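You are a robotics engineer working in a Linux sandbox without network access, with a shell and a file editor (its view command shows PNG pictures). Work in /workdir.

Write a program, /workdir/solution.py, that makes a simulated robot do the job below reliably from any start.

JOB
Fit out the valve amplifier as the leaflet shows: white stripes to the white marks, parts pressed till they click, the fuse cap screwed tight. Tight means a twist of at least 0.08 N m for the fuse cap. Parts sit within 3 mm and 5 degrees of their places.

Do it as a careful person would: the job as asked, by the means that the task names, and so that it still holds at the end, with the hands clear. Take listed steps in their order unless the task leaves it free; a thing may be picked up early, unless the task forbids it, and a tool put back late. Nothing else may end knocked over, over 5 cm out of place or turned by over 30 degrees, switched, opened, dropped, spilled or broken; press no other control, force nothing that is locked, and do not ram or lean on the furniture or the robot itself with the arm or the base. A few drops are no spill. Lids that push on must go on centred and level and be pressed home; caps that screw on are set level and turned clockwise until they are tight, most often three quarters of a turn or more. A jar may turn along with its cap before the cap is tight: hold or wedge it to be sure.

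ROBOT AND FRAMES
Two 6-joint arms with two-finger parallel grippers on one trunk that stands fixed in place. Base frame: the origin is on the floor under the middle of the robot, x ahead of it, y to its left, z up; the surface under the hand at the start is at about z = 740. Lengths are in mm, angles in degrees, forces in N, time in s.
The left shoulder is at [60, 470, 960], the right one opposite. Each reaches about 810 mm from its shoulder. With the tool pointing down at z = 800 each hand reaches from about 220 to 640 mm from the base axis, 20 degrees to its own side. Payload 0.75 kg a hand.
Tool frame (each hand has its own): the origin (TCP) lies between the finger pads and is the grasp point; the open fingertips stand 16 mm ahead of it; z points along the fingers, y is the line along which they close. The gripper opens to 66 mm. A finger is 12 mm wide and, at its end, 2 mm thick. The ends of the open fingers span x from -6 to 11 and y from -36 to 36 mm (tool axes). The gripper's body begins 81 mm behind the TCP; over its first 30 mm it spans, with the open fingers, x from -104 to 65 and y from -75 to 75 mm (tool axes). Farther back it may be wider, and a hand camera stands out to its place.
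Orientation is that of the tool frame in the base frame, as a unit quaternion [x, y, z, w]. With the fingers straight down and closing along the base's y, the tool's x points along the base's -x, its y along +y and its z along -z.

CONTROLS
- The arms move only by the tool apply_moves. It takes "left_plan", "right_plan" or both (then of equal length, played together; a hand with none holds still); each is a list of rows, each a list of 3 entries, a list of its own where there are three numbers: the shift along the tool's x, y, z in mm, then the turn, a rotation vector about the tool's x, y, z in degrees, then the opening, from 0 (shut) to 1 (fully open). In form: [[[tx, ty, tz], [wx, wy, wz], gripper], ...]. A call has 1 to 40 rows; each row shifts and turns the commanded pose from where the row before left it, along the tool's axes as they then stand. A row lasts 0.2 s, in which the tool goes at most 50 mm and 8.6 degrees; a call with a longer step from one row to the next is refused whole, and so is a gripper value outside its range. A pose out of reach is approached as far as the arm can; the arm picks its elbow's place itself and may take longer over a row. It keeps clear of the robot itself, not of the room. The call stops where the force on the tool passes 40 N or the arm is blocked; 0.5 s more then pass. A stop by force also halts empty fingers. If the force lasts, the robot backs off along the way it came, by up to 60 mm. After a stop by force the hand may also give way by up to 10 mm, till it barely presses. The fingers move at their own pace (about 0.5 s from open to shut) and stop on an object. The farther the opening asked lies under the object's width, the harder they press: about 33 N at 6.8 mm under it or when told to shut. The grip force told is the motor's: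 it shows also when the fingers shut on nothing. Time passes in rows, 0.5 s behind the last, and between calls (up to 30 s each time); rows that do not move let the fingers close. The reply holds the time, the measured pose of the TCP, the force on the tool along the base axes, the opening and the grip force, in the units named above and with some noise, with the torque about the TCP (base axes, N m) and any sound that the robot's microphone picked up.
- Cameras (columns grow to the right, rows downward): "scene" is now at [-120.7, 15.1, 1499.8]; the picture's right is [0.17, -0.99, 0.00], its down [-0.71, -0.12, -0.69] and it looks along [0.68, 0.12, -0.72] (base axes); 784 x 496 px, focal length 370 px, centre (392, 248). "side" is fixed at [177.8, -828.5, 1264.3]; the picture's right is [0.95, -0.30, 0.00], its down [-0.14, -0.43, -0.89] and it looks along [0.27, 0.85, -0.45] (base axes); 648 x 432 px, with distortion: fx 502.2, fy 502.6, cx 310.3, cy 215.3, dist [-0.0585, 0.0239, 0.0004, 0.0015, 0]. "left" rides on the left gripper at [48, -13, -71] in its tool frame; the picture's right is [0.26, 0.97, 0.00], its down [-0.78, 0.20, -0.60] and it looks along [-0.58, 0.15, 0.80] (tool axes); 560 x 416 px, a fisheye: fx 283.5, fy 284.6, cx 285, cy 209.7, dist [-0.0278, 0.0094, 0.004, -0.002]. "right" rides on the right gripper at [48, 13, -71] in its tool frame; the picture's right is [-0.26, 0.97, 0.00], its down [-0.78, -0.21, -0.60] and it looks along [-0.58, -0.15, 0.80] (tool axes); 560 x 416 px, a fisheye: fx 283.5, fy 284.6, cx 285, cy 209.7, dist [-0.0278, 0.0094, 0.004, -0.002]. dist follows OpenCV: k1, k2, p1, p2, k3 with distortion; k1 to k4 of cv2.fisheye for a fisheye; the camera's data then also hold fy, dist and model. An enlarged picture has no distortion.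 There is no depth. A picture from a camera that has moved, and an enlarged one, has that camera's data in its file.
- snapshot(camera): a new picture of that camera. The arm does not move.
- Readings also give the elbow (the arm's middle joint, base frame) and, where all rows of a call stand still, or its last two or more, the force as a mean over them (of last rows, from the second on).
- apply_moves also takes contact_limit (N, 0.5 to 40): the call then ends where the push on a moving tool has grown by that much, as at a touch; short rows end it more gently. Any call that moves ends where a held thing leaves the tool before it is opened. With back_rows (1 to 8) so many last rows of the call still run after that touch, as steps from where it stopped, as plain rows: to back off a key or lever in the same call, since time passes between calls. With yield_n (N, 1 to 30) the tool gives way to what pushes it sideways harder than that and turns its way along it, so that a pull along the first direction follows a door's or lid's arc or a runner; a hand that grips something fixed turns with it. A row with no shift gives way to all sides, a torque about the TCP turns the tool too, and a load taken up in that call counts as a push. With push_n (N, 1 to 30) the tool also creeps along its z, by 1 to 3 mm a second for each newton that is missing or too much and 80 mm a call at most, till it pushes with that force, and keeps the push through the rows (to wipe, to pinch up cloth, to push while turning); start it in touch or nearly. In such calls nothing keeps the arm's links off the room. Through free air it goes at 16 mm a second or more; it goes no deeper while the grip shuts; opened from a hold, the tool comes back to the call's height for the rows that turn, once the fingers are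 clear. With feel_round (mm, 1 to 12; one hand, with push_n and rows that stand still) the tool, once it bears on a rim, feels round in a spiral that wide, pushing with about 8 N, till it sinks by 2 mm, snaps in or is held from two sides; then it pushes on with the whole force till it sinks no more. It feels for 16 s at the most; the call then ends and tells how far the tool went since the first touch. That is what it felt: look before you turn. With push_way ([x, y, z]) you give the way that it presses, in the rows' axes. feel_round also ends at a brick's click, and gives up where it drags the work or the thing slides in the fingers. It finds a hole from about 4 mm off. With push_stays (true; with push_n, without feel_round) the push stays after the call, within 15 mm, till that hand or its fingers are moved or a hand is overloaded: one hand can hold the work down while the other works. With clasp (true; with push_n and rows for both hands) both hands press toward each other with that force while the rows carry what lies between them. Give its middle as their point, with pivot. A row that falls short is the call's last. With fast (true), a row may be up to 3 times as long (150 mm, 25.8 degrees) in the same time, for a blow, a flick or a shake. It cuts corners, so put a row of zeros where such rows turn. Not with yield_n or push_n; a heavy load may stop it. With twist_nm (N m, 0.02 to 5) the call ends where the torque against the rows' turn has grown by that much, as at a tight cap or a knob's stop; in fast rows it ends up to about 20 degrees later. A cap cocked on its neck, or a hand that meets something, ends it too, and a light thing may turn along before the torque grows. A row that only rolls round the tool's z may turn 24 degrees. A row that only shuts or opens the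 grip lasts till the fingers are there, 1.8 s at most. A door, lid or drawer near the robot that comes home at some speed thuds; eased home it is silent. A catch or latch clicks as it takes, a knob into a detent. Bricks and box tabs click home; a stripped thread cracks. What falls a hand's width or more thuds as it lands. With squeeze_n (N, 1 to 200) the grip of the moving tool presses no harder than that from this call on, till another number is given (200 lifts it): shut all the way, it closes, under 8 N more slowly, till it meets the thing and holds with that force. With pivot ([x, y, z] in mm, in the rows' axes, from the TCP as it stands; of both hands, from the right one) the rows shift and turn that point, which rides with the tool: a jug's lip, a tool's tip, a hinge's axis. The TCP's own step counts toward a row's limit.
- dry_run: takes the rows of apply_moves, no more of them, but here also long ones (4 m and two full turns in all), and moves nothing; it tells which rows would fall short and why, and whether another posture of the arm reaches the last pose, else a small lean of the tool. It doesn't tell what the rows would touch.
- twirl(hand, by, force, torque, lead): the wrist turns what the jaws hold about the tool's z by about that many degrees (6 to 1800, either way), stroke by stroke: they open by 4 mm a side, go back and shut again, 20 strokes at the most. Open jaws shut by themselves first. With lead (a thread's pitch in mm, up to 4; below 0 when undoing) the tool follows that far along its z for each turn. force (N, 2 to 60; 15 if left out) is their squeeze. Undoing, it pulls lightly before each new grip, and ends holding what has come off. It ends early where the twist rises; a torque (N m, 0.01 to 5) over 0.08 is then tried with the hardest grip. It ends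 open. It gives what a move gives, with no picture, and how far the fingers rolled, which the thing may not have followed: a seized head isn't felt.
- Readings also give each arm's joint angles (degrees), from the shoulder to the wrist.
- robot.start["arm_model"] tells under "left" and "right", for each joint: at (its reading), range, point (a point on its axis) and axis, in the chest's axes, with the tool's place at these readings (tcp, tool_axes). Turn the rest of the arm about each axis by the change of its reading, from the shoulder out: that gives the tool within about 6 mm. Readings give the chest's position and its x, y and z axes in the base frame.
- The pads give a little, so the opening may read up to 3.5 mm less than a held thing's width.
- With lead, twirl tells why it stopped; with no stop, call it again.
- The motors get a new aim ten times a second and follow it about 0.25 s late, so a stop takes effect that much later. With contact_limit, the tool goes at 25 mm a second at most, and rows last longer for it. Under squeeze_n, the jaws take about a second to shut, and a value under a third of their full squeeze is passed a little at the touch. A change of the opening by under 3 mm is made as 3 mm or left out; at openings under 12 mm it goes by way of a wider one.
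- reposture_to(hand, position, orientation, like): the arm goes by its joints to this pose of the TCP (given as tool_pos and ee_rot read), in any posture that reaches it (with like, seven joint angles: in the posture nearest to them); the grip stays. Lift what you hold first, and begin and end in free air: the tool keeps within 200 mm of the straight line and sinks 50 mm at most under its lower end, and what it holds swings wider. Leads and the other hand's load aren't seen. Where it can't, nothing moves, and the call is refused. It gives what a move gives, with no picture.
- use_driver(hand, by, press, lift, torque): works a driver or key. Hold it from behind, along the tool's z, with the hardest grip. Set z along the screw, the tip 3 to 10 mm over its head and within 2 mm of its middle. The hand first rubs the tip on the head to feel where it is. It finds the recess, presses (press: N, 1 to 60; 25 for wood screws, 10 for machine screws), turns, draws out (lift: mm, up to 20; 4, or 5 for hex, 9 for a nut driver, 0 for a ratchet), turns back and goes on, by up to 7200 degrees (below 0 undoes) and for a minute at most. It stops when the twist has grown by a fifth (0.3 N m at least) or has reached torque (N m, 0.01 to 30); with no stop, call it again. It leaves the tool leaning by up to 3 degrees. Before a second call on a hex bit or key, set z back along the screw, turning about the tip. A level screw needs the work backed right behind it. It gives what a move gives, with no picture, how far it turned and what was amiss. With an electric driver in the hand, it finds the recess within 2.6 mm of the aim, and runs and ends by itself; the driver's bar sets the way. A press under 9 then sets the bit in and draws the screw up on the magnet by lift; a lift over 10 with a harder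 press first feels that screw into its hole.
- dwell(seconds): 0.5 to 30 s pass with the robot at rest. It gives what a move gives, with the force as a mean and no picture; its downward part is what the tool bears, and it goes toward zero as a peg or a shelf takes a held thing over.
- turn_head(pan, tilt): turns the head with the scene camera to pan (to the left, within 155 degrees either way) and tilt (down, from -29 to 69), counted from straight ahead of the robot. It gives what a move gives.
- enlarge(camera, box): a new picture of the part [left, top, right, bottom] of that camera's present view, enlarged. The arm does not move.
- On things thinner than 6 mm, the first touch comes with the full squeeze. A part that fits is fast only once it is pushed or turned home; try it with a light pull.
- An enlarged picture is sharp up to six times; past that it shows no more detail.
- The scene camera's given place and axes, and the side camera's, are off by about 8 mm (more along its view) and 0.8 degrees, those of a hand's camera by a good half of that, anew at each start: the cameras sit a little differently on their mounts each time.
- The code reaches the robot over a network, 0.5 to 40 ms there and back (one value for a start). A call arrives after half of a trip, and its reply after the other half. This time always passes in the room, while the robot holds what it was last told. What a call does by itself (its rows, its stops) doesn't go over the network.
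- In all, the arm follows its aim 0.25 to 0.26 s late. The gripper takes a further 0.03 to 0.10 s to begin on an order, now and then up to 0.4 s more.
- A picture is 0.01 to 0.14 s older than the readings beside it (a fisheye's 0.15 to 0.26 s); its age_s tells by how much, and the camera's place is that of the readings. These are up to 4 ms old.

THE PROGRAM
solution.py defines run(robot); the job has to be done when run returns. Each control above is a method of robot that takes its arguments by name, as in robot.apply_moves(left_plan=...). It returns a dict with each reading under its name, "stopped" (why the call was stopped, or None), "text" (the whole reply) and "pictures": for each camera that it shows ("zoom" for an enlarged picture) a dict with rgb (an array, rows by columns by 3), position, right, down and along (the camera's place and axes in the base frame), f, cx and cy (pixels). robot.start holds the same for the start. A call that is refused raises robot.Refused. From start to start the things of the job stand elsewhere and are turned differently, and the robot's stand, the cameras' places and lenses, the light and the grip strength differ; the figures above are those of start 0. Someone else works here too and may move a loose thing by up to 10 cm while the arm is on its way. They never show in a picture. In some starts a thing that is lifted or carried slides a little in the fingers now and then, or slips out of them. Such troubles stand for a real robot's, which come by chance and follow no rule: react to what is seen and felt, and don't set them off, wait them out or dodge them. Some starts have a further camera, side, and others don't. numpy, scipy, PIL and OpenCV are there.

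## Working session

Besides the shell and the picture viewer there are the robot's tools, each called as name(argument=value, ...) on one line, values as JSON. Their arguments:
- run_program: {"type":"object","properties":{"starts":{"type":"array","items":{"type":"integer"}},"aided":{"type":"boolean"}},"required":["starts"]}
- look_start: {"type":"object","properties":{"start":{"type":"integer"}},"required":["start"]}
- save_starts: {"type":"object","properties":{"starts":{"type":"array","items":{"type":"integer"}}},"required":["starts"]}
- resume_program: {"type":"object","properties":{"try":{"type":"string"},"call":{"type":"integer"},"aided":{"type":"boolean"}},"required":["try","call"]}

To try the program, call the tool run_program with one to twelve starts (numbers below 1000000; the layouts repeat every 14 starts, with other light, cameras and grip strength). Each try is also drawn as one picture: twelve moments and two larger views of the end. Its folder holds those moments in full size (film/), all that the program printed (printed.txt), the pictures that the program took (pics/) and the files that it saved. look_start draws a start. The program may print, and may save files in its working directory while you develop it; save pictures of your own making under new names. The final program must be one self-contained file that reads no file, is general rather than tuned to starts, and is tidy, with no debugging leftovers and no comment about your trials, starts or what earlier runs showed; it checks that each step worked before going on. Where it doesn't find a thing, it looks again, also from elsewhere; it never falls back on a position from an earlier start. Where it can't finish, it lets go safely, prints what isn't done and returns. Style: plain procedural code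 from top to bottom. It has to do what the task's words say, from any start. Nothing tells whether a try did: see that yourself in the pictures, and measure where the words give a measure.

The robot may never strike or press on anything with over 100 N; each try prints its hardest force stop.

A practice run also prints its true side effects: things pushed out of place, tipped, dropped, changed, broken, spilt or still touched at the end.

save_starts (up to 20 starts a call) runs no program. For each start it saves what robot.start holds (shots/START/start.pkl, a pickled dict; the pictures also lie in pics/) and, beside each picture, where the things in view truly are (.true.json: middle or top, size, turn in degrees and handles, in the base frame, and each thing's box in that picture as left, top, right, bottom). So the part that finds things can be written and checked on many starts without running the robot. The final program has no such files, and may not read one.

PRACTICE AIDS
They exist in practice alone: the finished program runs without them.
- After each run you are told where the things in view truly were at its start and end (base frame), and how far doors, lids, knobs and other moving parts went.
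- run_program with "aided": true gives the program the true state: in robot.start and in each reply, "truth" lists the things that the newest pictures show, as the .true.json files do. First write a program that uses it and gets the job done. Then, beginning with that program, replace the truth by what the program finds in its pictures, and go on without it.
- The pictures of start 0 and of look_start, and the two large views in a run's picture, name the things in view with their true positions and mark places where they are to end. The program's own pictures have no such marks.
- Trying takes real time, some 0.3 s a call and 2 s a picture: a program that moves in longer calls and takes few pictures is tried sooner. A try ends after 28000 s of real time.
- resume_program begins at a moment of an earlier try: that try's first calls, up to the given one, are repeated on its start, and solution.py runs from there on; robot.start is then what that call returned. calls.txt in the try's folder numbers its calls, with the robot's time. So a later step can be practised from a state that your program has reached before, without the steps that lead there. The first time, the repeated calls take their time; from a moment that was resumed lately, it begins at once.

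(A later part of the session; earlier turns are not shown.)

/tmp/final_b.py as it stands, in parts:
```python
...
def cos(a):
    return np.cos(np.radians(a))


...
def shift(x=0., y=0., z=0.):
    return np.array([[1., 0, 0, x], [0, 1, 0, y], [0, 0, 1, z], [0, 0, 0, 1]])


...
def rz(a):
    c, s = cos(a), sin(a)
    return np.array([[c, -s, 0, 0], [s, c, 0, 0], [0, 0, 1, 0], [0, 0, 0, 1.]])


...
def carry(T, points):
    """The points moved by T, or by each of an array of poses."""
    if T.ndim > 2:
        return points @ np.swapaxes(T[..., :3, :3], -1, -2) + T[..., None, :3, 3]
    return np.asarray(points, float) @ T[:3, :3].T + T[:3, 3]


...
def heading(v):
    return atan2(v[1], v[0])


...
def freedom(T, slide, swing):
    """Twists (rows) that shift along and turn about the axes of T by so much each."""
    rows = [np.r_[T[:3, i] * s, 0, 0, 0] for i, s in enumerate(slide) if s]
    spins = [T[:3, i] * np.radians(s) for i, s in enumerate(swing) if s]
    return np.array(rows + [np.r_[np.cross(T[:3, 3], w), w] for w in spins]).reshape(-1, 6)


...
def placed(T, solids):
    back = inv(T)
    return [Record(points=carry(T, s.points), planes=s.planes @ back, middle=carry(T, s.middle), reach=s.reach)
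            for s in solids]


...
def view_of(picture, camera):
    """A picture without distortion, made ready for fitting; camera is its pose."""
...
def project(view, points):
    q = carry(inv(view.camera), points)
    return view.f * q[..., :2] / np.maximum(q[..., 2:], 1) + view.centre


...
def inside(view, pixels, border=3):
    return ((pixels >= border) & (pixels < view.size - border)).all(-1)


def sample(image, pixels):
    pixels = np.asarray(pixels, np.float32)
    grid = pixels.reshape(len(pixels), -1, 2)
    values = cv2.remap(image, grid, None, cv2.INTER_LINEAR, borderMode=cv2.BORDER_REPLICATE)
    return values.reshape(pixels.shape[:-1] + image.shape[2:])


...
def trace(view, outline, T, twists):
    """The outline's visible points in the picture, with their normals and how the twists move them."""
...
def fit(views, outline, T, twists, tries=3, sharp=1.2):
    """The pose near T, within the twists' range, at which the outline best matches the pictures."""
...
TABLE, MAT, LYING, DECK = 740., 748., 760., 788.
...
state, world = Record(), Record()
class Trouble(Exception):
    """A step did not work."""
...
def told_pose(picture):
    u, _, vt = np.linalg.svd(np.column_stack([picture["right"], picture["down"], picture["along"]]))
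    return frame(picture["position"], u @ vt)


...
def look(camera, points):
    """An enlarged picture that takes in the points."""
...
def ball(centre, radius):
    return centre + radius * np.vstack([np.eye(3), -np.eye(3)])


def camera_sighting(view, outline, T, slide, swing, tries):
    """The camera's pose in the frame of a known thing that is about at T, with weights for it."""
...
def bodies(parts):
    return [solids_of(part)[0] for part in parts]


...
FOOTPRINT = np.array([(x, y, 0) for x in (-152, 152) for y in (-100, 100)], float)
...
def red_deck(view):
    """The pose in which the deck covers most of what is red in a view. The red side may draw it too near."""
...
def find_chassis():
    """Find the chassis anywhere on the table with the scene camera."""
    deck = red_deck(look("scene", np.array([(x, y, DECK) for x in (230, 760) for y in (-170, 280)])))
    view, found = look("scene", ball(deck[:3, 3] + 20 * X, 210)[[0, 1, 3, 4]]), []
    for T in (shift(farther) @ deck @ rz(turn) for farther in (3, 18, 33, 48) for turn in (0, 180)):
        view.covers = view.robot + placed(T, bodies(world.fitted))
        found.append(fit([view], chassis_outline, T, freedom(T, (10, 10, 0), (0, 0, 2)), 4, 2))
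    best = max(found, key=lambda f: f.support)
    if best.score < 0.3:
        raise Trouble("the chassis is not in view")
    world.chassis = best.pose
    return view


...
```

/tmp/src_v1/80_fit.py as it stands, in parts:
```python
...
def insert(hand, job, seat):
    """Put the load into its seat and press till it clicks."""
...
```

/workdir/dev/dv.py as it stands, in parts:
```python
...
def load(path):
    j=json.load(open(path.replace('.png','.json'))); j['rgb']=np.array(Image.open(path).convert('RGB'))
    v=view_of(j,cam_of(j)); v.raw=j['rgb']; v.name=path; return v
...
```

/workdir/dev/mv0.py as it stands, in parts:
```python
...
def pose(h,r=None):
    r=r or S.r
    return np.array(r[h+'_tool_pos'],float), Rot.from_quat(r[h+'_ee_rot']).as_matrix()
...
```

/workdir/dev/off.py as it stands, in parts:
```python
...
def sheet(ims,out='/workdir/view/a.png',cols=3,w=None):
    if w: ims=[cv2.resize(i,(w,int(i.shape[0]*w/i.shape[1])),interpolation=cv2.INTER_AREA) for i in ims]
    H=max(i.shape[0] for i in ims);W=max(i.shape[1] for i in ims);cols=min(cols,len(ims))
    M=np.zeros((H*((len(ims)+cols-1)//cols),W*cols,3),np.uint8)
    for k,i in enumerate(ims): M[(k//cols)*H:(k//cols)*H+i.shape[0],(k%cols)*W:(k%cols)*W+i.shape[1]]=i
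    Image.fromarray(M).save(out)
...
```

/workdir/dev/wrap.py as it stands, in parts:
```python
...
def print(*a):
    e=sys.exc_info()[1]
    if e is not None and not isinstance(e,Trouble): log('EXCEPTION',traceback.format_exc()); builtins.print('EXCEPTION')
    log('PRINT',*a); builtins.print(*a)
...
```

```bash
cd /workdir; cat src/20_fit.py; grep -n "def camera_sighting" -B2 -A45 src/65_start.py
```

```text
# ---------------------------------------------------------------------------------------------
# Fitting outline models to pictures
# An outline is an array of rows: point (3), tangent (3), a vector towards the brighter side (3;
# zero where either side may be brighter) and a weight.
# ---------------------------------------------------------------------------------------------
LUMINANCE = np.float32([0.35, 0.77, 0.28])


def view_of(picture, camera):
    """A picture without distortion, made ready for fitting; camera is its pose."""
    rgb = cv2.GaussianBlur(np.asarray(picture["rgb"], np.float32), (0, 0), 0.9)
    light = np.log(rgb + 20)
    slopes = [cv2.Sobel(light, cv2.CV_32F, dx, 1 - dx, scale=1 / 8) for dx in (1, 0)]
    grain = np.percentile(np.abs(slopes[0][::2, ::2]), 40)
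    return Record(raw=picture["rgb"], rgb=rgb, slopes=slopes, camera=camera, f=picture["f"],
                  size=np.array(rgb.shape[1::-1]), centre=np.array([picture["cx"], picture["cy"]]) - 0.5,
                  faint=0.012 + 4 * grain, maps={}, covers=[], free=np.ones(rgb.shape[:2], np.float32))


def project(view, points):
    q = carry(inv(view.camera), points)
    return view.f * q[..., :2] / np.maximum(q[..., 2:], 1) + view.centre


def sight(view, pixel):
    pixel = np.asarray(pixel, float)
    flat = (pixel - view.centre) / view.f
    return unit(np.concatenate([flat, np.ones(flat.shape[:-1] + (1,))], -1)) @ view.camera[:3, :3].T


def on_level(view, pixel, z):
    ray = sight(view, pixel)
    return view.camera[:3, 3] + ray * ((z - view.camera[2, 3]) / ray[..., 2:])


def inside(view, pixels, border=3):
    return ((pixels >= border) & (pixels < view.size - border)).all(-1)


def sample(image, pixels):
    pixels = np.asarray(pixels, np.float32)
    grid = pixels.reshape(len(pixels), -1, 2)
    values = cv2.remap(image, grid, None, cv2.INTER_LINEAR, borderMode=cv2.BORDER_REPLICATE)
    return values.reshape(pixels.shape[:-1] + image.shape[2:])


def line_edge(a, b, bright=(0, 0, 0), weight=1., step=3.):
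    a, b = np.asarray(a, float), np.asarray(b, float)
    count = max(1, round(norm(b - a) / step))
    rows = np.tile(np.r_[a, unit(b - a), bright, weight], (count, 1))
    rows[:, :3] += np.outer((np.arange(count) + 0.5) / count, b - a)
    return rows


def round_edge(centre, radius, outside=0, upward=0, weight=1., step=3.):
    """A level circle; outside and upward (1, 0 or -1) tell which side of it is brighter."""
    count = max(8, round(2 * np.pi * radius / step))
    out = ring_points(1, 0, count)
    return np.column_stack([centre + radius * out, np.cross(Z, out), outside * out + upward * Z,
                            np.full(count, weight)])


def flank_edges(eye, centre, low, high, outside=0, weight=1., step=3.):
    """The two outlines of an upright cone's flank between low and high, each (radius, z)."""
    (r0, z0), (r1, z1) = low, high
    to_eye = eye - [centre[0], centre[1], z0]
    share = (r0 + to_eye[2] * (r1 - r0) / (z1 - z0)) / max(norm(to_eye[:2]), 1e-6)
    if abs(share) >= 0.98:
        return np.zeros((0, 10))
    rows = []
    for side in (-1, 1):
        a = heading(to_eye) + side * np.degrees(np.arccos(share))
        out = np.array([cos(a), sin(a), 0])
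        rows.append(line_edge(np.r_[centre[:2], z0] + r0 * out, np.r_[centre[:2], z1] + r1 * out,
                              outside * out, weight, step))
    return np.vstack(rows)


def trace(view, outline, T, twists):
    """The outline's visible points in the picture, with their normals and how the twists move them."""
    eye = view.camera[:3, 3]
    rows = outline(carry(inv(T), eye))
    points = carry(T, rows[:, :3])
    pixels = project(view, points)
    seen = inside(view, pixels) & ((points - eye) @ view.camera[:3, 2] > 15)
    seen[seen] = ~hidden(points[seen], eye, view.covers, 0.8)
    if view.free is not None and len(rows):
        seen &= sample(view.free, pixels) > 0.5
    rows, points, pixels = rows[seen], points[seen], pixels[seen]
    tangent = project(view, points + 0.1 * rows[:, 3:6] @ T[:3, :3].T) - pixels
    normal = unit(tangent) @ [[0, 1], [-1, 0]]
    side = ((project(view, points + 0.1 * rows[:, 6:9] @ T[:3, :3].T) - pixels) * normal).sum(1)
    signed = np.abs(side) > 1e-3
    normal[signed & (side < 0)] *= -1
    moved = points + 0.01 * (twists[:, None, :3] + np.cross(twists[:, None, 3:], points))
    flow = (project(view, moved) - pixels) / 0.01
    squeezed = norm(tangent, axis=1) * norm(points - eye, axis=1) / (0.1 * view.f)
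    return Record(pixels=pixels, normal=normal, signed=signed, flow=flow, weight=rows[:, 9] * np.clip(squeezed, 0.1, 1))


def edge_strength(view, across, lengthwise, signed):
    """0 to 1: how clearly the colour steps across an edge, given the slopes across and along it."""
    step = np.where(signed, across @ LUMINANCE, norm(across, axis=-1) / 1.6)
    step = np.maximum(step - 0.6 * norm(lengthwise, axis=-1), 0)
    return step, step ** 2 / (step ** 2 + view.faint ** 2)


def fine_edges(view):
    """Edge strength (0 to 255) at each pixel, for 12 signed and 6 unsigned directions."""
    gx, gy = view.slopes
    xx, xy, yy = (np.einsum("ijk,ijk->ij", a, b) for a, b in ((gx, gx), (gx, gy), (gy, gy)))
    light_x, light_y, layers = gx @ LUMINANCE, gy @ LUMINANCE, [None] * 18
    for k in range(6):
        c, s = np.float32(cos(30 * k)), np.float32(sin(30 * k))
        across = np.abs(c * c * xx + 2 * c * s * xy + s * s * yy)
        spoil, step = 0.45 * np.sqrt(np.abs(xx + yy - across)), c * light_x + s * light_y
        for index, value in ((k, step), (k + 6, -step), (k + 12, np.sqrt(across) / 1.6)):
            value = np.maximum(value - spoil, 0) ** 2
            strength = value / (value + np.float32(view.faint ** 2))
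            layers[index] = cv2.convertScaleAbs(cv2.blur(strength, (2, 2)), alpha=255)
    return layers


def edge_maps(view, cell):
    """Edge strength (0 to 1) in cells of so many pixels, for each of the directions."""
    if "fine" not in view.maps:
        view.maps["fine"] = fine_edges(view)
    if cell not in view.maps:
        maps = []
        for fine in view.maps["fine"]:
            near = cv2.blur(cv2.dilate(fine, np.ones((cell + 1, cell + 1), np.uint8)), (cell + 1, cell + 1))
            near = near[cell // 2::cell, cell // 2::cell] / np.float32(255)
            maps.append(np.pad(near - 0.6 * cv2.blur(near, (9, 9)), 1))
        view.maps[cell] = np.array(maps)
    return view.maps[cell]


def edge_layers(traced):
    direction = np.round(atan2(traced.normal[:, 1], traced.normal[:, 0]) / 30).astype(int)
    return np.where(traced.signed, direction % 12, 12 + direction % 6)


def rough_scores(view, traced, offsets, cell):
    """How well the traced outline lies on edges for each row of offsets (amounts of its twists)."""
    maps = edge_maps(view, cell)
    pixels = traced.pixels + np.tensordot(offsets, traced.flow, 1)
    cells = np.clip((pixels / cell + 1).astype(int), 0, np.array(maps.shape[:0:-1]) - 1)
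    return maps[edge_layers(traced), cells[..., 1], cells[..., 0]] @ traced.weight


def rough_guesses(views, outline, T, twists, count):
    """The likeliest poses on a grid over the twists' range: amounts of the twists, and the grid's step in pixels."""
    traces = [trace(view, outline, T, twists) for view in views]
    flow = np.concatenate([t.flow.reshape(len(twists), -1) for t in traces], 1)
    if flow.shape[1] < 20:
        return []
    modes, spans, _ = np.linalg.svd(flow / np.sqrt(flow.shape[1] / 2), full_matrices=False)
    for cell in (3, 4, 6, 8, 12, 16, 24):
        steps = np.floor(2.6 * spans / cell + 0.3).astype(int)
        if np.prod(2. * steps + 1) < 20000:
            break
    grid = np.array(list(itertools.product(*[np.arange(-n, n + 1) for n in steps])))
    offsets = grid * cell / np.maximum(spans, 1e-6) @ modes.T
    near = norm(offsets, axis=1) < 3.2
    grid, offsets = grid[near], offsets[near]
    total = sum(t.weight.sum() for t in traces)
    score = sum(rough_scores(v, t, offsets, cell) for v, t in zip(views, traces)) / total
    score -= 0.004 * (offsets ** 2).sum(1)
    guesses = []
    for _ in range(count):
        best = score.argmax()
        if score[best] > -9:
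            guesses.append((offsets[best], cell))
        score[np.abs(grid - grid[best]).max(1) <= 1] = -10
    return guesses


def edge_candidates(view, traced, reach):
    """For each point, the offsets along its normal of the four clearest edges, and their strengths."""
    n = traced.normal[:, None, None]
    t = n @ [[0, 1], [-1, 0]]
    offsets = np.arange(-reach - 1, reach + 2.)
    pixels = traced.pixels[:, None, None] + offsets[:, None, None] * n + np.array([-1.5, 0, 1.5])[:, None] * t
    gx, gy = (sample(slope, pixels).mean(2) for slope in view.slopes)
    step, strength = edge_strength(view, gx * n[..., 0] + gy * n[..., 1], gx * t[..., 0] + gy * t[..., 1],
                                   traced.signed[:, None])
    left, middle, right = step[:, :-2], step[:, 1:-1], step[:, 2:]
    peak = np.where((middle > left) & (middle >= right), strength[:, 1:-1], 0)
    exact = offsets[1:-1] + np.clip(0.5 * (right - left) / np.maximum(2 * middle - left - right, 1e-9), -0.5, 0.5)
    order = np.argsort(-peak * (1 - 0.3 * np.abs(exact) / reach), axis=1)[:, :4]
    return np.take_along_axis(exact, order, 1), np.take_along_axis(peak, order, 1)


def settle(views, outline, T0, twists, amounts, blur, sharp):
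    """Pull the outline onto the nearest edges, ever more narrowly."""
    found = Record(pose=screw(amounts @ twists) @ T0, score=0., support=0., amounts=amounts,
                   spread=np.eye(len(twists)))
    for width in [w for w in (8, 5, 3, 2) if sharp < w <= blur] + [sharp, sharp]:
        traces = [(v, trace(v, outline, found.pose, twists)) for v in views]
        traces = [(v, t) for v, t in traces if len(t.weight)]
        if sum(len(t.weight) for _, t in traces) < 8:
            return found
        candidates = [edge_candidates(v, t, int(2.5 * width + 2)) for v, t in traces]
        offset, strength = (np.vstack([c[i] for c in candidates]) for i in (0, 1))
        slope = np.vstack([np.einsum("kni,ni->nk", t.flow, t.normal) for _, t in traces])
        weight = np.concatenate([t.weight for _, t in traces])
        change = np.zeros(len(twists))
        for _ in range(4):
            belief = strength * np.exp(-0.5 * ((offset - (slope @ change)[:, None]) / width) ** 2)
            share = belief / (belief.sum(1, keepdims=True) + 0.15) * weight[:, None] / (3 * width ** 2)
            information = (slope.T * share.sum(1)) @ slope + np.eye(len(twists))
            change = np.linalg.solve(information, slope.T @ (share * offset).sum(1) - found.amounts)
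        amounts = found.amounts + change
        support = belief.max(1) @ weight
        found = Record(pose=screw(amounts @ twists) @ T0, score=support / weight.sum(), support=support,
                       amounts=amounts, spread=np.linalg.inv(information))
    return found


def fit(views, outline, T, twists, tries=3, sharp=1.2):
    """The pose near T, within the twists' range, at which the outline best matches the pictures."""
    starts = [(np.zeros(len(twists)), 3)]
    if tries:
        starts += rough_guesses(views, outline, T, twists, tries)
    results = [settle(views, outline, T, twists, amounts, max(cell, 3), sharp) for amounts, cell in starts]
    return max(results, key=lambda r: r.support * (1 - 0.006 * r.amounts @ r.amounts))
```

```bash
cd /workdir; export OMP_NUM_THREADS=1 OPENBLAS_NUM_THREADS=1; sed -n 1,52p src/65_start.py; grep -n "def camera_sighting" -A16 src/*.py; grep -n "def look(" -A45 src/45_look.py; grep -n "def freedom" -A14 src/*.py;  grep -n "def told_pose" -A8 src/*.py; cat runs/053_start350/pics/008_zoom.json; cat runs/053_start350/calls.txt | head -30; grep -n "def run(" -B45 -A45 src/90_run.py
```

```text
# ---------------------------------------------------------------------------------------------
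# Getting the lie of the land
# ---------------------------------------------------------------------------------------------
FOOTPRINT = np.array([(x, y, 0) for x in (-152, 152) for y in (-100, 100)], float)


def begin(robot):
    state.robot, state.heard, state.lenses = robot, "", robot.start["pictures"]
    world.fitted, world.loose, world.measured, world.refuted, world.trays = [], [], [], [], []
    world.heights = [np.full(MAP_SIZE, TABLE)] * len(MARGINS)
    for hand in HANDS:
        arms[hand] = Record(offsets=np.zeros(7), mount=MOUNT[hand], trim=np.zeros((2, 6)), opening=OPENING, load=None)
    note(robot.start)
    for hand in HANDS:
        reset_aim(hand)
    go_home()


def go_home():
    follow({hand: paced(hand, [joints(hand), HOME[hand]]) for hand in HANDS})


def turn_head(pan, tilt):
    note(state.robot.turn_head(pan=pan, tilt=tilt))
    state.head = told_pose(state.robot.snapshot(camera="scene")["pictures"]["scene"])


def way_to_go(T, goal):
    return norm(carry(goal, FOOTPRINT) - carry(T, FOOTPRINT), axis=1).max()


def chassis_view(camera, T, points=FOOTPRINT * 1.15):
    view = look(camera, carry(T, points))
    view.covers += placed(T, bodies(world.fitted))
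    return view


def red_deck(view):
    """The pose in which the deck covers most of what is red in a view. The red side may draw it too near."""
    r, g, b = view.rgb.transpose(2, 0, 1)
    red = np.float32((r > 1.7 * g) & (r > 1.7 * b) & (r > 60) & (g < 1.35 * b + 8))
    cells, found = np.stack(np.meshgrid(*[np.arange(-480, 480, 4)] * 2, [0]), -1)[:, :, 0], []
    for yaw in np.arange(0, 180, 1.5):
        T = shift(500, 50, DECK) @ rz(yaw)
        pixels = project(view, carry(T, cells))
        cover = cv2.blur(sample(red, pixels) * inside(view, pixels), (69, 49))
        found.append((cover.max(), T @ shift(*cells.reshape(-1, 3)[cover.argmax()])))
    return max(found, key=lambda pair: pair[0])[1]


src/45_look.py:52:def camera_sighting(view, outline, T, slide, swing, tries):
src/45_look.py-53-    """The camera's pose in the frame of a known thing that is about at T, with weights for it."""
src/45_look.py-54-    scale = np.array([slide] * 3 + [swing] * 3)
src/45_look.py-55-    found = fit([view], outline, T, freedom(view.camera, scale[:3], scale[3:]), tries)
src/45_look.py-56-    again = fit([view], outline, found.pose, freedom(view.camera, 3 * scale[:3], 3 * scale[3:]), 0)
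src/45_look.py-57-    doubt = again.spread * np.outer(3 * scale, 3 * scale) + np.diag([0.3] * 3 + [0.08] * 3) ** 2
src/45_look.py-58-    return Record(camera=inv(again.pose) @ view.camera, score=again.score, support=again.support,
src/45_look.py-59-                  weights=np.linalg.cholesky(np.linalg.inv(doubt)).T)
src/45_look.py-60-
src/45_look.py-61-
src/45_look.py-62-def table_colour(view, chassis):
src/45_look.py-63-    """The colour of the bare table in a view of the chassis: a grey half as bright as the sockets' white tops."""
src/45_look.py-64-    tops = carry(chassis, np.vstack([ring_points(r - 3, h, 12, (x, y)) for x, y, r, h, _ in SOCKETS]))
src/45_look.py-65-    white = np.percentile(sample(view.rgb, project(view, tops)), 70, axis=0)
src/45_look.py-66-    shades = view.rgb[::6, ::6].reshape(-1, 3) / white + 0.001
src/45_look.py-67-    greys = shades[(shades.max(1) < 1.3 * shades.min(1)) & (np.abs(shades[:, 1] - 0.52) < 0.17)]
src/45_look.py-68-    return 0.52 * white * np.median(np.vstack([greys / greys[:, 1:2], np.ones(3)]), 0)
24:def look(camera, points):
25-    """An enlarged picture that takes in the points."""
26-    lens = state.lenses[camera]
27-    q = carry(inv(camera_pose(camera)), points)
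28-    if camera == "scene":
29-        flat = q[:, :2] / np.maximum(q[:, 2:], 1)
30-    else:
31-        off_axis = np.arctan2(norm(q[:, :2], axis=1), q[:, 2])[:, None]
32-        flat = unit(q[:, :2]) * off_axis * (1 + lens["dist"][0] * off_axis ** 2)
33-    size = np.array(lens["rgb"].shape[1::-1])
34-    pixels = np.clip(flat * lens["f"] + [lens["cx"], lens["cy"]], 0, size)
35-    shape = size if camera == "scene" else np.array([400, 400])
36-    half = shape / 2 * np.clip((np.ptp(pixels, axis=0) / shape).max(), 1 / 6, 1)
37-    middle = np.clip((pixels.min(0) + pixels.max(0)) / 2, half, size - half)
38-    box = np.round(np.r_[middle - half, middle + half]).astype(int).tolist()
39-    picture = state.robot.enlarge(camera=camera, box=box)["pictures"]["zoom"]
40-    view = view_of({**picture, "rgb": np.float32(picture["rgb"] * state.gains[camera])}, camera_pose(camera))
41-    for hand, arm in arms.items():
42-        solids = hand_solids(hand, tool(hand), arm.width)
43-        view.covers += solids[-4:] if hand == camera else solids + forearm_solids(hand, joints(hand))
44-    view.robot = list(view.covers)
45-    return view
46-
47-
48-def ball(centre, radius):
49-    return centre + radius * np.vstack([np.eye(3), -np.eye(3)])
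50-
51-
52-def camera_sighting(view, outline, T, slide, swing, tries):
53-    """The camera's pose in the frame of a known thing that is about at T, with weights for it."""
54-    scale = np.array([slide] * 3 + [swing] * 3)
55-    found = fit([view], outline, T, freedom(view.camera, scale[:3], scale[3:]), tries)
56-    again = fit([view], outline, found.pose, freedom(view.camera, 3 * scale[:3], 3 * scale[3:]), 0)
57-    doubt = again.spread * np.outer(3 * scale, 3 * scale) + np.diag([0.3] * 3 + [0.08] * 3) ** 2
58-    return Record(camera=inv(again.pose) @ view.camera, score=again.score, support=again.support,
59-                  weights=np.linalg.cholesky(np.linalg.inv(doubt)).T)
60-
61-
62-def table_colour(view, chassis):
63-    """The colour of the bare table in a view of the chassis: a grey half as bright as the sockets' white tops."""
64-    tops = carry(chassis, np.vstack([ring_points(r - 3, h, 12, (x, y)) for x, y, r, h, _ in SOCKETS]))
65-    white = np.percentile(sample(view.rgb, project(view, tops)), 70, axis=0)
66-    shades = view.rgb[::6, ::6].reshape(-1, 3) / white + 0.001
67-    greys = shades[(shades.max(1) < 1.3 * shades.min(1)) & (np.abs(shades[:, 1] - 0.52) < 0.17)]
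68-    return 0.52 * white * np.median(np.vstack([greys / greys[:, 1:2], np.ones(3)]), 0)
69-
src/10_geo.py:117:def freedom(T, slide, swing):
src/10_geo.py-118-    """Twists (rows) that shift along and turn about the axes of T by so much each."""
src/10_geo.py-119-    rows = [np.r_[T[:3, i] * s, 0, 0, 0] for i, s in enumerate(slide) if s]
src/10_geo.py-120-    spins = [T[:3, i] * np.radians(s) for i, s in enumerate(swing) if s]
src/10_geo.py-121-    return np.array(rows + [np.r_[np.cross(T[:3, 3], w), w] for w in spins]).reshape(-1, 6)
src/10_geo.py-122-
src/10_geo.py-123-
src/10_geo.py-124-def ring_points(radius, z, count=16, centre=(0, 0)):
src/10_geo.py-125-    a = np.arange(count) * 360 / count
src/10_geo.py-126-    return np.column_stack([centre[0] + radius * cos(a), centre[1] + radius * sin(a), np.full(count, float(z))])
src/10_geo.py-127-
src/10_geo.py-128-
src/10_geo.py-129-def hull(points):
src/10_geo.py-130-    """A convex solid: its corners and its faces' planes (rows n, d with n . x + d <= 0 inside)."""
src/10_geo.py-131-    points = np.asarray(points, float)
src/45_look.py:6:def told_pose(picture):
src/45_look.py-7-    u, _, vt = np.linalg.svd(np.column_stack([picture["right"], picture["down"], picture["along"]]))
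src/45_look.py-8-    return frame(picture["position"], u @ vt)
src/45_look.py-9-
src/45_look.py-10-
src/45_look.py-11-def camera_pose(camera):
src/45_look.py-12-    return state.head if camera == "scene" else tool(camera) @ arms[camera].mount
src/45_look.py-13-
src/45_look.py-14-
{"position": [-120.3, 3.0, 1498.6], "right": [0.0353, -0.9994, 0.0], "down": [-0.7312, -0.0258, -0.6817], "along": [0.6812, 0.0241, -0.7317], "f": 1736.6, "cx": 476.6, "cy": 332.6, "age_s": 0.031}1 0.8 s reposture_to
2 1.5 s reposture_to
3 5.0 s apply_moves
4 6.1 s turn_head
5 6.2 s snapshot
6 6.2 s enlarge
7 6.7 s enlarge
8 9.9 s apply_moves
9 10.9 s turn_head
10 10.9 s snapshot
11 10.9 s enlarge
12 11.5 s enlarge
13 15.1 s apply_moves
14 16.2 s turn_head
15 16.2 s snapshot
16 16.2 s enlarge
17 16.8 s enlarge
18 20.4 s apply_moves
19 21.6 s turn_head
20 21.6 s snapshot
21 21.6 s enlarge
22 22.1 s enlarge
23 25.8 s apply_moves
24 26.5 s apply_moves
25 27.2 s apply_moves
39-def draw_up(tolerance):
40-    """Bring the chassis to within so much of where the hands can work on it; square it if it will turn."""
41-    yaw = heading(world.chassis[:3, 0])
42-    yaw += np.clip(90 * round(yaw / 90) - yaw, -15, 15)
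43-    for attempt in range(5):
44-        goal = chassis_goal(yaw if attempt < 2 else heading(world.chassis[:3, 0]))
45-        if way_to_go(world.chassis, goal) < tolerance:
46-            return
47-        clear_hands()
48-        clear_the_way(goal)
49-        slide_chassis(goal)
50-        survey()
51-
52-
53-def clear_hands(keep=False):
54-    """Take the hands off whatever they are at and park them; they may keep a part that is ready to be fitted."""
55-    for hand, arm in arms.items():
56-        if not arm.load or arm.width < max(arm.load.width - 6, 1):
57-            arm.load = None
58-            grip(hand, arm.width + 12)
59-    for hand, arm in sorted(arms.items(), key=lambda item: item[1].load is not None):
60-        for _ in range(3):
61-            if clearance(arm_points(hand, joints(hand), arm.width, arm.load)[None])[0] < 12:
62-                withdraw(hand, 35)
63-        if arm.load and not (keep and 0 < arm.load.tries < TRIES):
64-            set_down(hand)
65-        park(hand)
66-
67-
68-def persist(step, *arguments):
69-    """Do a step; after a trouble, clear the hands, look everything over and try again."""
70-    for attempt in range(10):
71-        try:
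72-            if attempt:
73-                clear_hands(keep=True)
74-                moved = check_chassis()
75-                survey()
76-                if moved > 30 and step is not draw_up:
77-                    draw_up(60)
78-            return step(*arguments)
79-        except Exception as trouble:
80-            print(f"Trouble: {trouble}.")
81-    raise Trouble("a step failed again and again")
82-
83-
84:def run(robot):
85-    undone = [f"the {job.kind.name} is not fitted" for job in JOBS]
86-    undone.insert(3, "the fuse cap is not screwed tight")
87-    try:
88-        begin(robot)
89-        get_bearings()
90-        with contextlib.suppress(Trouble):
91-            persist(draw_up, 24)
92-        for job in JOBS:
93-            for step in [fit_part] + [tighten] * (job.kind is CAP):
94-                persist(step, job)
95-                undone.pop(0)
96-    except Exception as trouble:
97-        print(f"Giving up: {trouble}.")
98-    for _ in range(3):
99-        try:
100-            clear_hands()
101-            break
102-        except Exception as trouble:
103-            print(f"Trouble: {trouble}.")
104-    print("Not done: " + "; ".join(undone) + "." if undone else "The amplifier is fitted out.")
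```

```bash
cd /workdir; export OMP_NUM_THREADS=1 OPENBLAS_NUM_THREADS=1; grep -n "def get_bearings" -A28 src/*.py; cat > /tmp/d350.py <<'E'
exec(open('/workdir/dev/off.py').read())
import time
world.fitted=[]
def ld(p):
    j=json.load(open(p+'.json')); rgb=np.float32(np.array(Image.open(p+'.png').convert('RGB')))
    v=view_of(dict(rgb=rgb,f=j['f'],cx=j['cx'],cy=j['cy']),told_pose(j)); v.robot=[]; return v
d='/workdir/runs/053_start350/pics/'
ims=[]
for a,b in (('007','008'),('012','013')):
    deck=red_deck(ld(d+a+'_zoom')); view=ld(d+b+'_zoom')
    print('deck',deck[:3,3].round(),heading(deck[:3,0]))
    for name,fr in (('as is',((10,10,0),(0,0,2))),('z',((10,10,8),(0,0,2))),('z+tilt',((10,10,8),(0.7,0.7,2)))):
        t=time.time(); found=[]
        for T in (shift(farther) @ deck @ rz(turn) for farther in (3, 18, 33, 48) for turn in (0, 180)):
            view.covers = placed(T, bodies([]))
            found.append(fit([view], chassis_outline, T, freedom(T, *fr), 4, 2))
        print(name,round(time.time()-t,1),[(f.pose[:3,3].round().tolist(),round(float(heading(f.pose[:3,0]))),round(f.score,2)) for f in found])
    im=np.uint8(np.clip(view.raw,0,255)).copy()
    T=shift(620,65,DECK)@rz(91); view.covers=placed(T,bodies([]))
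    s=camera_sighting(view,chassis_outline,T,8,0.7,4); print('from truth',s.score)
    for p in trace(view,chassis_outline,T,freedom(T,(1,0,0),(0,0,0))).pixels: cv2.circle(im,tuple(int(x) for x in p),1,(0,255,0),-1)
    for p in project(view,carry(deck,FOOTPRINT)): cv2.circle(im,tuple(int(x) for x in p),5,(0,0,255),-1)
    ims.append(im)
sheet(ims,cols=2)
E
python /tmp/d350.py
```

```text
src/90_run.py:17:def get_bearings():
src/90_run.py-18-    for pan, tilt in ((2, 47), (2, 47), (7, 50), (-3, 44)):
src/90_run.py-19-        try:
src/90_run.py-20-            turn_head(pan, tilt)
src/90_run.py-21-            calibrate()
src/90_run.py-22-            return survey()
src/90_run.py-23-        except Exception as trouble:
src/90_run.py-24-            print(f"Trouble: {trouble}.")
src/90_run.py-25-            go_home()
src/90_run.py-26-    raise Trouble("the chassis and its trays are not to be seen")
src/90_run.py-27-
src/90_run.py-28-
src/90_run.py-29-def clear_the_way(goal):
src/90_run.py-30-    """Move the parts that the chassis would push along."""
src/90_run.py-31-    stand, way = (hull(np.vstack([carry(T, FOOTPRINT + z * Z) for T in poses for z in (50, -50)]))
src/90_run.py-32-                  for poses in ([world.chassis], [world.chassis, goal]))
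src/90_run.py-33-    for part in list(world.loose):
src/90_run.py-34-        points = carry(part.pose, part.kind.points)
src/90_run.py-35-        if gap(points, [way]) < min(8, gap(points, [stand]) - 4) and best_pick([part], picks_to_move):
src/90_run.py-36-            set_down(pick_up([part], picks_to_move).hand, keep_off=[way])
src/90_run.py-37-
src/90_run.py-38-
src/90_run.py-39-def draw_up(tolerance):
src/90_run.py-40-    """Bring the chassis to within so much of where the hands can work on it; square it if it will turn."""
src/90_run.py-41-    yaw = heading(world.chassis[:3, 0])
src/90_run.py-42-    yaw += np.clip(90 * round(yaw / 90) - yaw, -15, 15)
src/90_run.py-43-    for attempt in range(5):
src/90_run.py-44-        goal = chassis_goal(yaw if attempt < 2 else heading(world.chassis[:3, 0]))
src/90_run.py-45-        if way_to_go(world.chassis, goal) < tolerance:
deck [616.  83. 788.] 12.0
as is 2.7 [([604.0, 103.0, 788.0], 15, np.float64(0.17)), ([609.0, 82.0, 788.0], -168, np.float64(0.19)), ([633.0, 62.0, 788.0], 10, np.float64(0.16)), ([610.0, 82.0, 788.0], -167, np.float64(0.18)), ([634.0, 63.0, 788.0], 12, np.float64(0.15)), ([668.0, 97.0, 788.0], -165, np.float64(0.17)), ([671.0, 65.0, 788.0], 7, np.float64(0.16)), ([667.0, 85.0, 788.0], -170, np.float64(0.17))]
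z 2.2 [([614.0, 96.0, 808.0], 11, np.float64(0.17)), ([602.0, 81.0, 795.0], -166, np.float64(0.2)), ([615.0, 97.0, 807.0], 11, np.float64(0.17)), ([609.0, 82.0, 789.0], -167, np.float64(0.19)), ([627.0, 96.0, 795.0], 9, np.float64(0.16)), ([670.0, 97.0, 787.0], -166, np.float64(0.18)), ([681.0, 82.0, 798.0], 9, np.float64(0.16)), ([673.0, 98.0, 802.0], -166, np.float64(0.2))]
z+tilt 2.4 [([619.0, 97.0, 804.0], 10, np.float64(0.17)), ([609.0, 82.0, 789.0], -166, np.float64(0.21)), ([622.0, 98.0, 801.0], 10, np.float64(0.17)), ([607.0, 81.0, 791.0], -166, np.float64(0.21)), ([631.0, 97.0, 792.0], 9, np.float64(0.16)), ([665.0, 96.0, 791.0], -166, np.float64(0.19)), ([678.0, 82.0, 801.0], 9, np.float64(0.16)), ([676.0, 98.0, 801.0], -166, np.float64(0.21))]
from truth 0.8456718260263388
deck [616.  83. 788.] 12.0
as is 2.6 [([627.0, 106.0, 788.0], 15, np.float64(0.16)), ([608.0, 83.0, 788.0], -169, np.float64(0.19)), ([633.0, 98.0, 788.0], 9, np.float64(0.16)), ([609.0, 83.0, 788.0], -169, np.float64(0.19)), ([633.0, 99.0, 788.0], 9, np.float64(0.16)), ([668.0, 97.0, 788.0], -166, np.float64(0.17)), ([671.0, 65.0, 788.0], 7, np.float64(0.16)), ([667.0, 84.0, 788.0], -170, np.float64(0.17))]
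z 2.1 [([613.0, 97.0, 809.0], 10, np.float64(0.18)), ([602.0, 82.0, 794.0], -170, np.float64(0.19)), ([621.0, 97.0, 800.0], 9, np.float64(0.17)), ([610.0, 83.0, 788.0], -168, np.float64(0.19)), ([623.0, 98.0, 798.0], 9, np.float64(0.17)), ([670.0, 98.0, 786.0], -166, np.float64(0.18)), ([668.0, 74.0, 807.0], 11, np.float64(0.15)), ([672.0, 99.0, 804.0], -164, np.float64(0.21))]
z+tilt 2.3 [([624.0, 101.0, 797.0], 11, np.float64(0.18)), ([608.0, 82.0, 790.0], -167, np.float64(0.21)), ([618.0, 97.0, 805.0], 11, np.float64(0.18)), ([616.0, 84.0, 782.0], -168, np.float64(0.2)), ([630.0, 72.0, 794.0], 10, np.float64(0.17)), ([665.0, 97.0, 791.0], -166, np.float64(0.18)), ([677.0, 81.0, 801.0], 9, np.float64(0.16)), ([674.0, 100.0, 803.0], -164, np.float64(0.22))]
from truth 0.846367941376444
```

View /workdir/view/a.png

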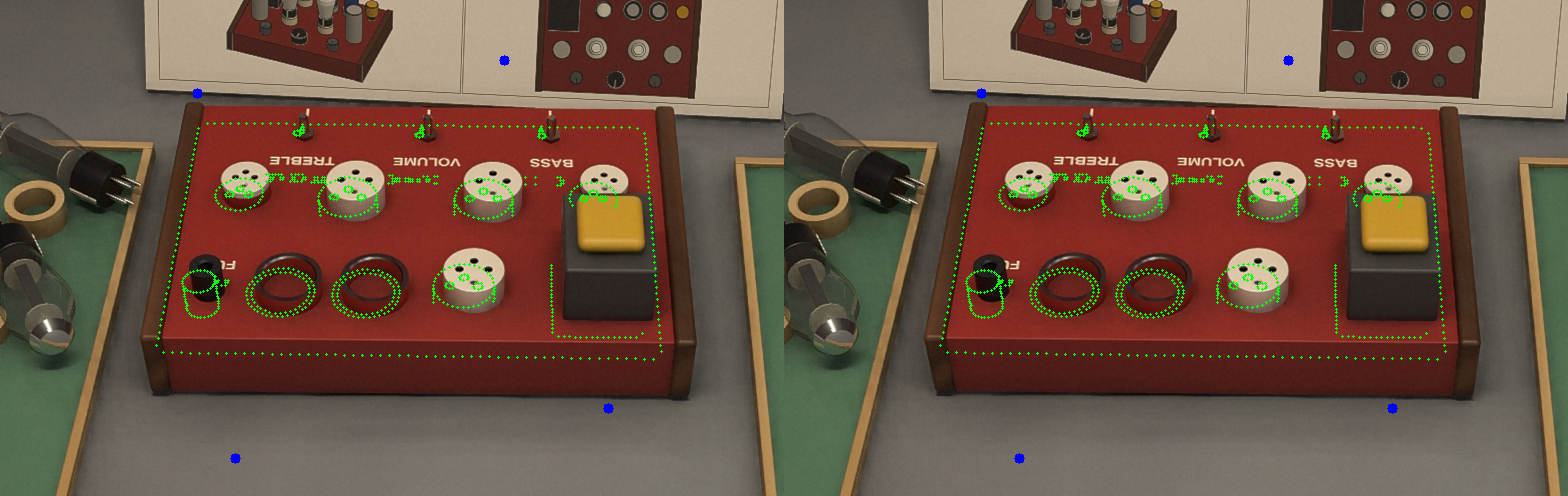

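```bash
cd /workdir; export OMP_NUM_THREADS=1 OPENBLAS_NUM_THREADS=1; cat > /tmp/d351.py <<'E'
exec(open('/workdir/dev/off.py').read())
import time
world.fitted=[]
def ld(p):
    j=json.load(open(p+'.json')); rgb=np.float32(np.array(Image.open(p+'.png').convert('RGB')))
    v=view_of(dict(rgb=rgb,f=j['f'],cx=j['cx'],cy=j['cy']),told_pose(j)); v.robot=[]; return v
d='/workdir/runs/053_start350/pics/'
view=ld(d+'007_zoom')
r, g, b = view.rgb.transpose(2, 0, 1)
red = np.float32((r > 1.7 * g) & (r > 1.7 * b) & (r > 60) & (g < 1.35 * b + 8))
cells, found = np.stack(np.meshgrid(*[np.arange(-480, 480, 4)] * 2, [0]), -1)[:, :, 0], []
for yaw in np.arange(0, 180, 4.5):
    T = shift(500, 50, DECK) @ rz(yaw)
    pixels = project(view, carry(T, cells))
    cover = cv2.blur(sample(red, pixels) * inside(view, pixels), (69, 49))
    print(yaw, round(float(cover.max()),3), (T @ shift(*cells.reshape(-1, 3)[cover.argmax()]))[:2,3].round())
sheet([np.uint8(np.clip(view.raw,0,255)),np.uint8(np.dstack([red]*3)*255)],cols=2)
E
python /tmp/d351.py
```

```text
0.0 0.753 [628.  74.]
4.5 0.748 [602.  78.]
9.0 0.753 [612.  84.]
13.5 0.759 [616.  82.]
18.0 0.757 [615.  83.]
22.5 0.748 [612.  83.]
27.0 0.736 [611.  79.]
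31.5 0.726 [605.  77.]
36.0 0.715 [607.  73.]
40.5 0.705 [607.  73.]
45.0 0.694 [599.  75.]
49.5 0.693 [599.  86.]
54.0 0.692 [616.  74.]
58.5 0.693 [616.  78.]
63.0 0.701 [615.  81.]
67.5 0.71 [611.  78.]
72.0 0.72 [614.  76.]
76.5 0.734 [620.  71.]
81.0 0.743 [616.  68.]
85.5 0.752 [626.  72.]
90.0 0.755 [628.  70.]
94.5 0.751 [603.  66.]
99.0 0.747 [611.  68.]
103.5 0.736 [615.  69.]
108.0 0.722 [614.  74.]
112.5 0.712 [624.  75.]
117.0 0.701 [627.  56.]
121.5 0.699 [618.  80.]
126.0 0.697 [623.  65.]
130.5 0.699 [623.  66.]
135.0 0.701 [624.  67.]
139.5 0.71 [623.  71.]
144.0 0.718 [623.  69.]
148.5 0.726 [620.  70.]
153.0 0.732 [620.  74.]
157.5 0.742 [620.  78.]
162.0 0.749 [617.  75.]
166.5 0.757 [617.  75.]
171.0 0.756 [617.  72.]
175.5 0.752 [622.  72.]
```

View /workdir/view/a.png

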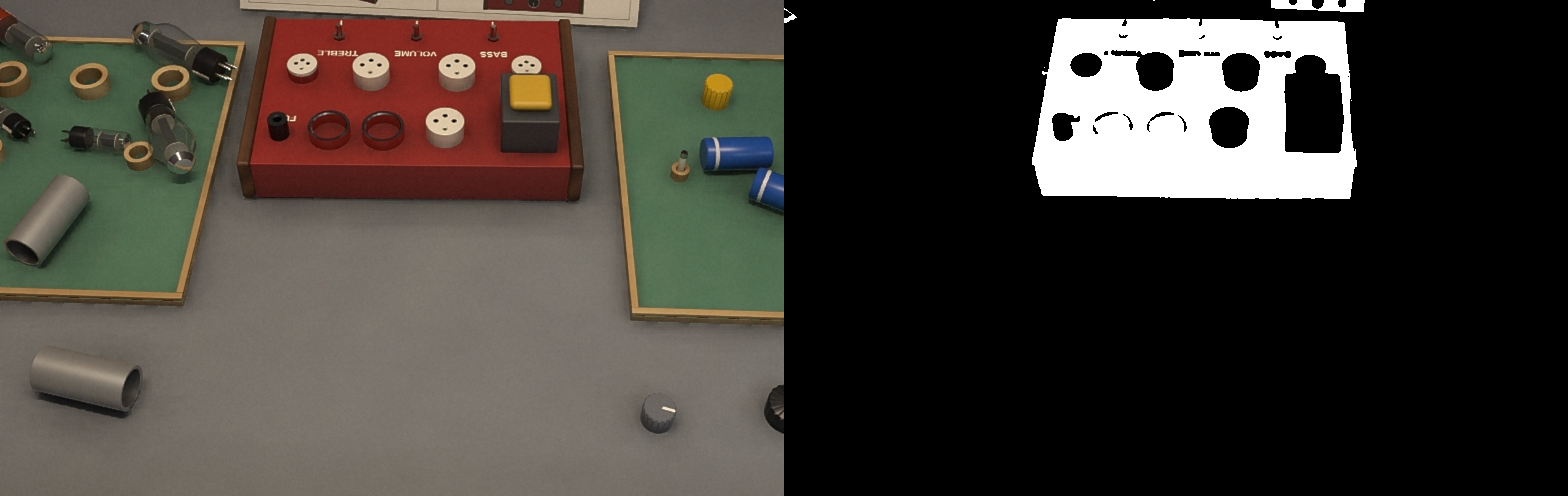

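```bash
cd /workdir; export OMP_NUM_THREADS=1 OPENBLAS_NUM_THREADS=1; grep -n "red_deck" src/*.py dev/wrap.py; python - <<'E'
import sys; sys.path.insert(0,'/workdir/dev')
p='/workdir/src/65_start.py'; s=open(p).read()
def rep(a,b):
    global s
    assert s.count(a)==1,a
    s=s.replace(a,b)
rep('''def red_deck(view):
    """The pose in which the deck covers most of what is red in a view. The red side may draw it too near."""
''','''def red_decks(view):
    """Poses in which the deck covers much of what is red in a view, the best first, no two turned alike.
    The red side may draw them too near."""
''')
rep('''    return max(found, key=lambda pair: pair[0])[1]


def find_chassis''','''    decks = []
    for _, T in sorted(found, key=lambda pair: -pair[0]):
        if all(abs(T[:3, 0] @ other[:3, 0]) < cos(7) for other in decks):
            decks.append(T)
    return decks


def find_chassis''')
rep('''    deck = red_deck(look("scene", np.array([(x, y, DECK) for x in (230, 760) for y in (-170, 280)])))
    view, found = look("scene", ball(deck[:3, 3] + 20 * X, 210)[[0, 1, 3, 4]]), []
    for T in (shift(farther) @ deck @ rz(turn) for farther in (3, 18, 33, 48) for turn in (0, 180)):
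        view.covers = view.robot + placed(T, bodies(world.fitted))
        found.append(fit([view], chassis_outline, T, freedom(T, (10, 10, 0), (0, 0, 2)), 4, 2))
    best = max(found, key=lambda f: f.support)
    if best.score < 0.3:
        raise Trouble("the chassis is not in view")
    world.chassis = best.pose
    return view
''','''    for deck in red_decks(look("scene", np.array([(x, y, DECK) for x in (230, 760) for y in (-170, 280)])))[:12]:
        view, found = look("scene", ball(deck[:3, 3] + 20 * X, 210)[[0, 1, 3, 4]]), []
        for T in (shift(farther) @ deck @ rz(turn) for farther in (3, 18, 33, 48) for turn in (0, 180)):
            view.covers = view.robot + placed(T, bodies(world.fitted))
            found.append(fit([view], chassis_outline, T, freedom(T, (10, 10, 0), (0, 0, 2)), 4, 2))
        best = max(found, key=lambda f: f.support)
        if best.score >= 0.3:
            world.chassis = best.pose
            return view
    raise Trouble("the chassis is not in view")
''')
open(p,'w').write(s)
E
cat > /tmp/d352.py <<'E'
exec(open('/workdir/dev/off.py').read())
world.fitted=[]
def ld(p):
    j=json.load(open(p+'.json')); rgb=np.float32(np.array(Image.open(p+'.png').convert('RGB')))
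    v=view_of(dict(rgb=rgb,f=j['f'],cx=j['cx'],cy=j['cy']),told_pose(j)); v.robot=[]; return v
old={}; exec(compile(open('/tmp/final_b.py').read(),'old','exec'),old)
n=sys.argv[1]; d='/workdir/runs/053_start%s/pics/'%n
z=sorted(glob.glob(d+'*_zoom.png'))[:2]
a,view=ld(z[0][:-4]),ld(z[1][:-4])
decks=red_decks(a); out=[]
for deck in decks[:12]:
    found=[]
    for T in (shift(farther) @ deck @ rz(turn) for farther in (3, 18, 33, 48) for turn in (0, 180)):
        view.covers = placed(T, bodies([]))
        found.append(fit([view], chassis_outline, T, freedom(T, (10,10,0),(0,0,2)), 4, 2))
    b=max(found,key=lambda f:f.support); out.append('%d>%d:%.2f'%(heading(deck[:3,0]),round(float(heading(b.pose[:3,0]))),b.score))
print(n,'first as before:',np.allclose(decks[0],old['red_deck'](a)),' '.join(out))
E
nproc; for n in 346 347 348 349 350 351 352 353 354 355; do timeout 150 python /tmp/d352.py $n 2>&1 | tail -1 & done; wait
```

```text
src/65_start.py:40:def red_deck(view):
src/65_start.py:55:    deck = red_deck(look("scene", np.array([(x, y, DECK) for x in (230, 760) for y in (-170, 280)])))
1
```

```bash
cd /workdir; export OMP_NUM_THREADS=1 OPENBLAS_NUM_THREADS=1; timeout 80 python /tmp/d352.py 350 2>&1 | tail -3; sed -i 's/decks\[:12\]/decks[:int(sys.argv[2])]/' /tmp/d352.py; timeout 30 python /tmp/d352.py 347 2 2>&1 | tail -1; cat src/*.py > /tmp/final_c.py; diff /tmp/final_b.py /tmp/final_c.py; python dev/unused.py; awk 'length>120' /tmp/final_c.py | wc -l
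```

```text
350 first as before: True 12>-168:0.19 169>170:0.19 91>91:0.54 19>-166:0.18 178>-2:0.17 162>163:0.18 84>91:0.54 99>91:0.55 26>-151:0.18 154>151:0.18 76>-101:0.22 106>-76:0.21
347 first as before: True 91>-89:0.91 99>-88:0.91
1729,1730c1729,1731
< def red_deck(view):
<     """The pose in which the deck covers most of what is red in a view. The red side may draw it too near."""
---
> def red_decks(view):
>     """Poses in which the deck covers much of what is red in a view, the best first, no two turned alike.
>     The red side may draw them too near."""
1739c1740,1744
<     return max(found, key=lambda pair: pair[0])[1]
---
>     decks = []
>     for _, T in sorted(found, key=lambda pair: -pair[0]):
>         if all(abs(T[:3, 0] @ other[:3, 0]) < cos(7) for other in decks):
>             decks.append(T)
>     return decks
1744,1753c1749,1758
<     deck = red_deck(look("scene", np.array([(x, y, DECK) for x in (230, 760) for y in (-170, 280)])))
<     view, found = look("scene", ball(deck[:3, 3] + 20 * X, 210)[[0, 1, 3, 4]]), []
<     for T in (shift(farther) @ deck @ rz(turn) for farther in (3, 18, 33, 48) for turn in (0, 180)):
<         view.covers = view.robot + placed(T, bodies(world.fitted))
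<         found.append(fit([view], chassis_outline, T, freedom(T, (10, 10, 0), (0, 0, 2)), 4, 2))
<     best = max(found, key=lambda f: f.support)
<     if best.score < 0.3:
<         raise Trouble("the chassis is not in view")
<     world.chassis = best.pose
<     return view
---
>     for deck in red_decks(look("scene", np.array([(x, y, DECK) for x in (230, 760) for y in (-170, 280)])))[:12]:
>         view, found = look("scene", ball(deck[:3, 3] + 20 * X, 210)[[0, 1, 3, 4]]), []
>         for T in (shift(farther) @ deck @ rz(turn) for farther in (3, 18, 33, 48) for turn in (0, 180)):
>             view.covers = view.robot + placed(T, bodies(world.fitted))
>             found.append(fit([view], chassis_outline, T, freedom(T, (10, 10, 0), (0, 0, 2)), 4, 2))
>         best = max(found, key=lambda f: f.support)
>         if best.score >= 0.3:
>             world.chassis = best.pose
>             return view
>     raise Trouble("the chassis is not in view")
unused top ['run', '_']
twice []
fuse_outline unused {'kind'}
find_trays unused {'eye'}
calibrate unused {'eye'}
fuse_in_stand unused {'eye'}
unread fields []
lines 2761 longest [120, 120, 120, 120, 120, 120, 120, 120] over120 0
0
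```

```bash
cd /workdir; cp /tmp/final_c.py solution.py; python -m py_compile solution.py && echo ok
```

```text
ok
```

run_program(starts=[350])

```text
start 350: the program ran to its end; ended at 1371 s after 803 calls; force stops 0; side effects: none; picture: runs/054_start350/film.png
truly, at the start (base frame, mm): amplifier chassis middle [620.0, 65.0, 789.0], turned 91.0 degrees; fuse middle [555.0, -180.0, 764.0], turned -90.0 degrees; transformer cover middle [598.0, -350.0, 776.0], turned 171.0 degrees; large valve middle [577.0, 293.0, 767.0], turned 38.0 degrees; large valve middle [684.0, 298.0, 767.0], turned -158.0 degrees; brown-based valve middle [708.0, 477.0, 765.0], turned 171.0 degrees; small valve middle [571.0, 358.0, 758.0], turned -146.0 degrees; small valve middle [594.0, 449.0, 758.0], turned -35.0 degrees; valve screen middle [468.0, 372.0, 766.0], turned -107.0 degrees; valve screen middle [319.0, 301.0, 758.0], turned -102.0 degrees; capacitor middle [523.0, -269.0, 763.0], turned -98.0 degrees; capacitor middle [571.0, -231.0, 763.0], turned -79.0 degrees; grey knob middle [311.0, -138.0, 749.0], turned -17.0 degrees; black knob middle [318.0, -238.0, 749.0], turned 93.0 degrees; grey knob middle [436.0, -377.0, 757.0], turned -26.0 degrees; fuse cap middle [654.0, -225.0, 760.0], turned -150.0 degrees
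truly, at the end (base frame, mm): amplifier chassis middle [349.0, 49.0, 789.0], turned 90.0 degrees; fuse middle [287.0, 166.0, 804.0], turned -28.0 degrees; transformer cover middle [297.0, -55.0, 816.0], turned 90.0 degrees; large valve middle [361.0, 9.0, 848.0], turned 90.0 degrees; large valve middle [361.0, 89.0, 848.0], turned 90.0 degrees; brown-based valve middle [289.0, 19.0, 838.0], turned 91.0 degrees; small valve middle [367.0, -56.0, 824.0], turned 90.0 degrees; small valve middle [367.0, 154.0, 824.0], turned 90.0 degrees; valve screen middle [367.0, 154.0, 826.0], turned 156.0 degrees; valve screen middle [367.0, -56.0, 826.0], turned -90.0 degrees; capacitor middle [287.0, 122.0, 818.0], turned -49.0 degrees; capacitor middle [287.0, 74.0, 818.0], turned -79.0 degrees; grey knob middle [419.0, 124.0, 800.0], turned 91.0 degrees; black knob middle [419.0, 49.0, 800.0], turned 91.0 degrees; grey knob middle [419.0, -26.0, 800.0], turned 92.0 degrees; fuse cap middle [287.0, 167.0, 813.0], turned -83.0 degrees
The amplifier is fitted out.
```

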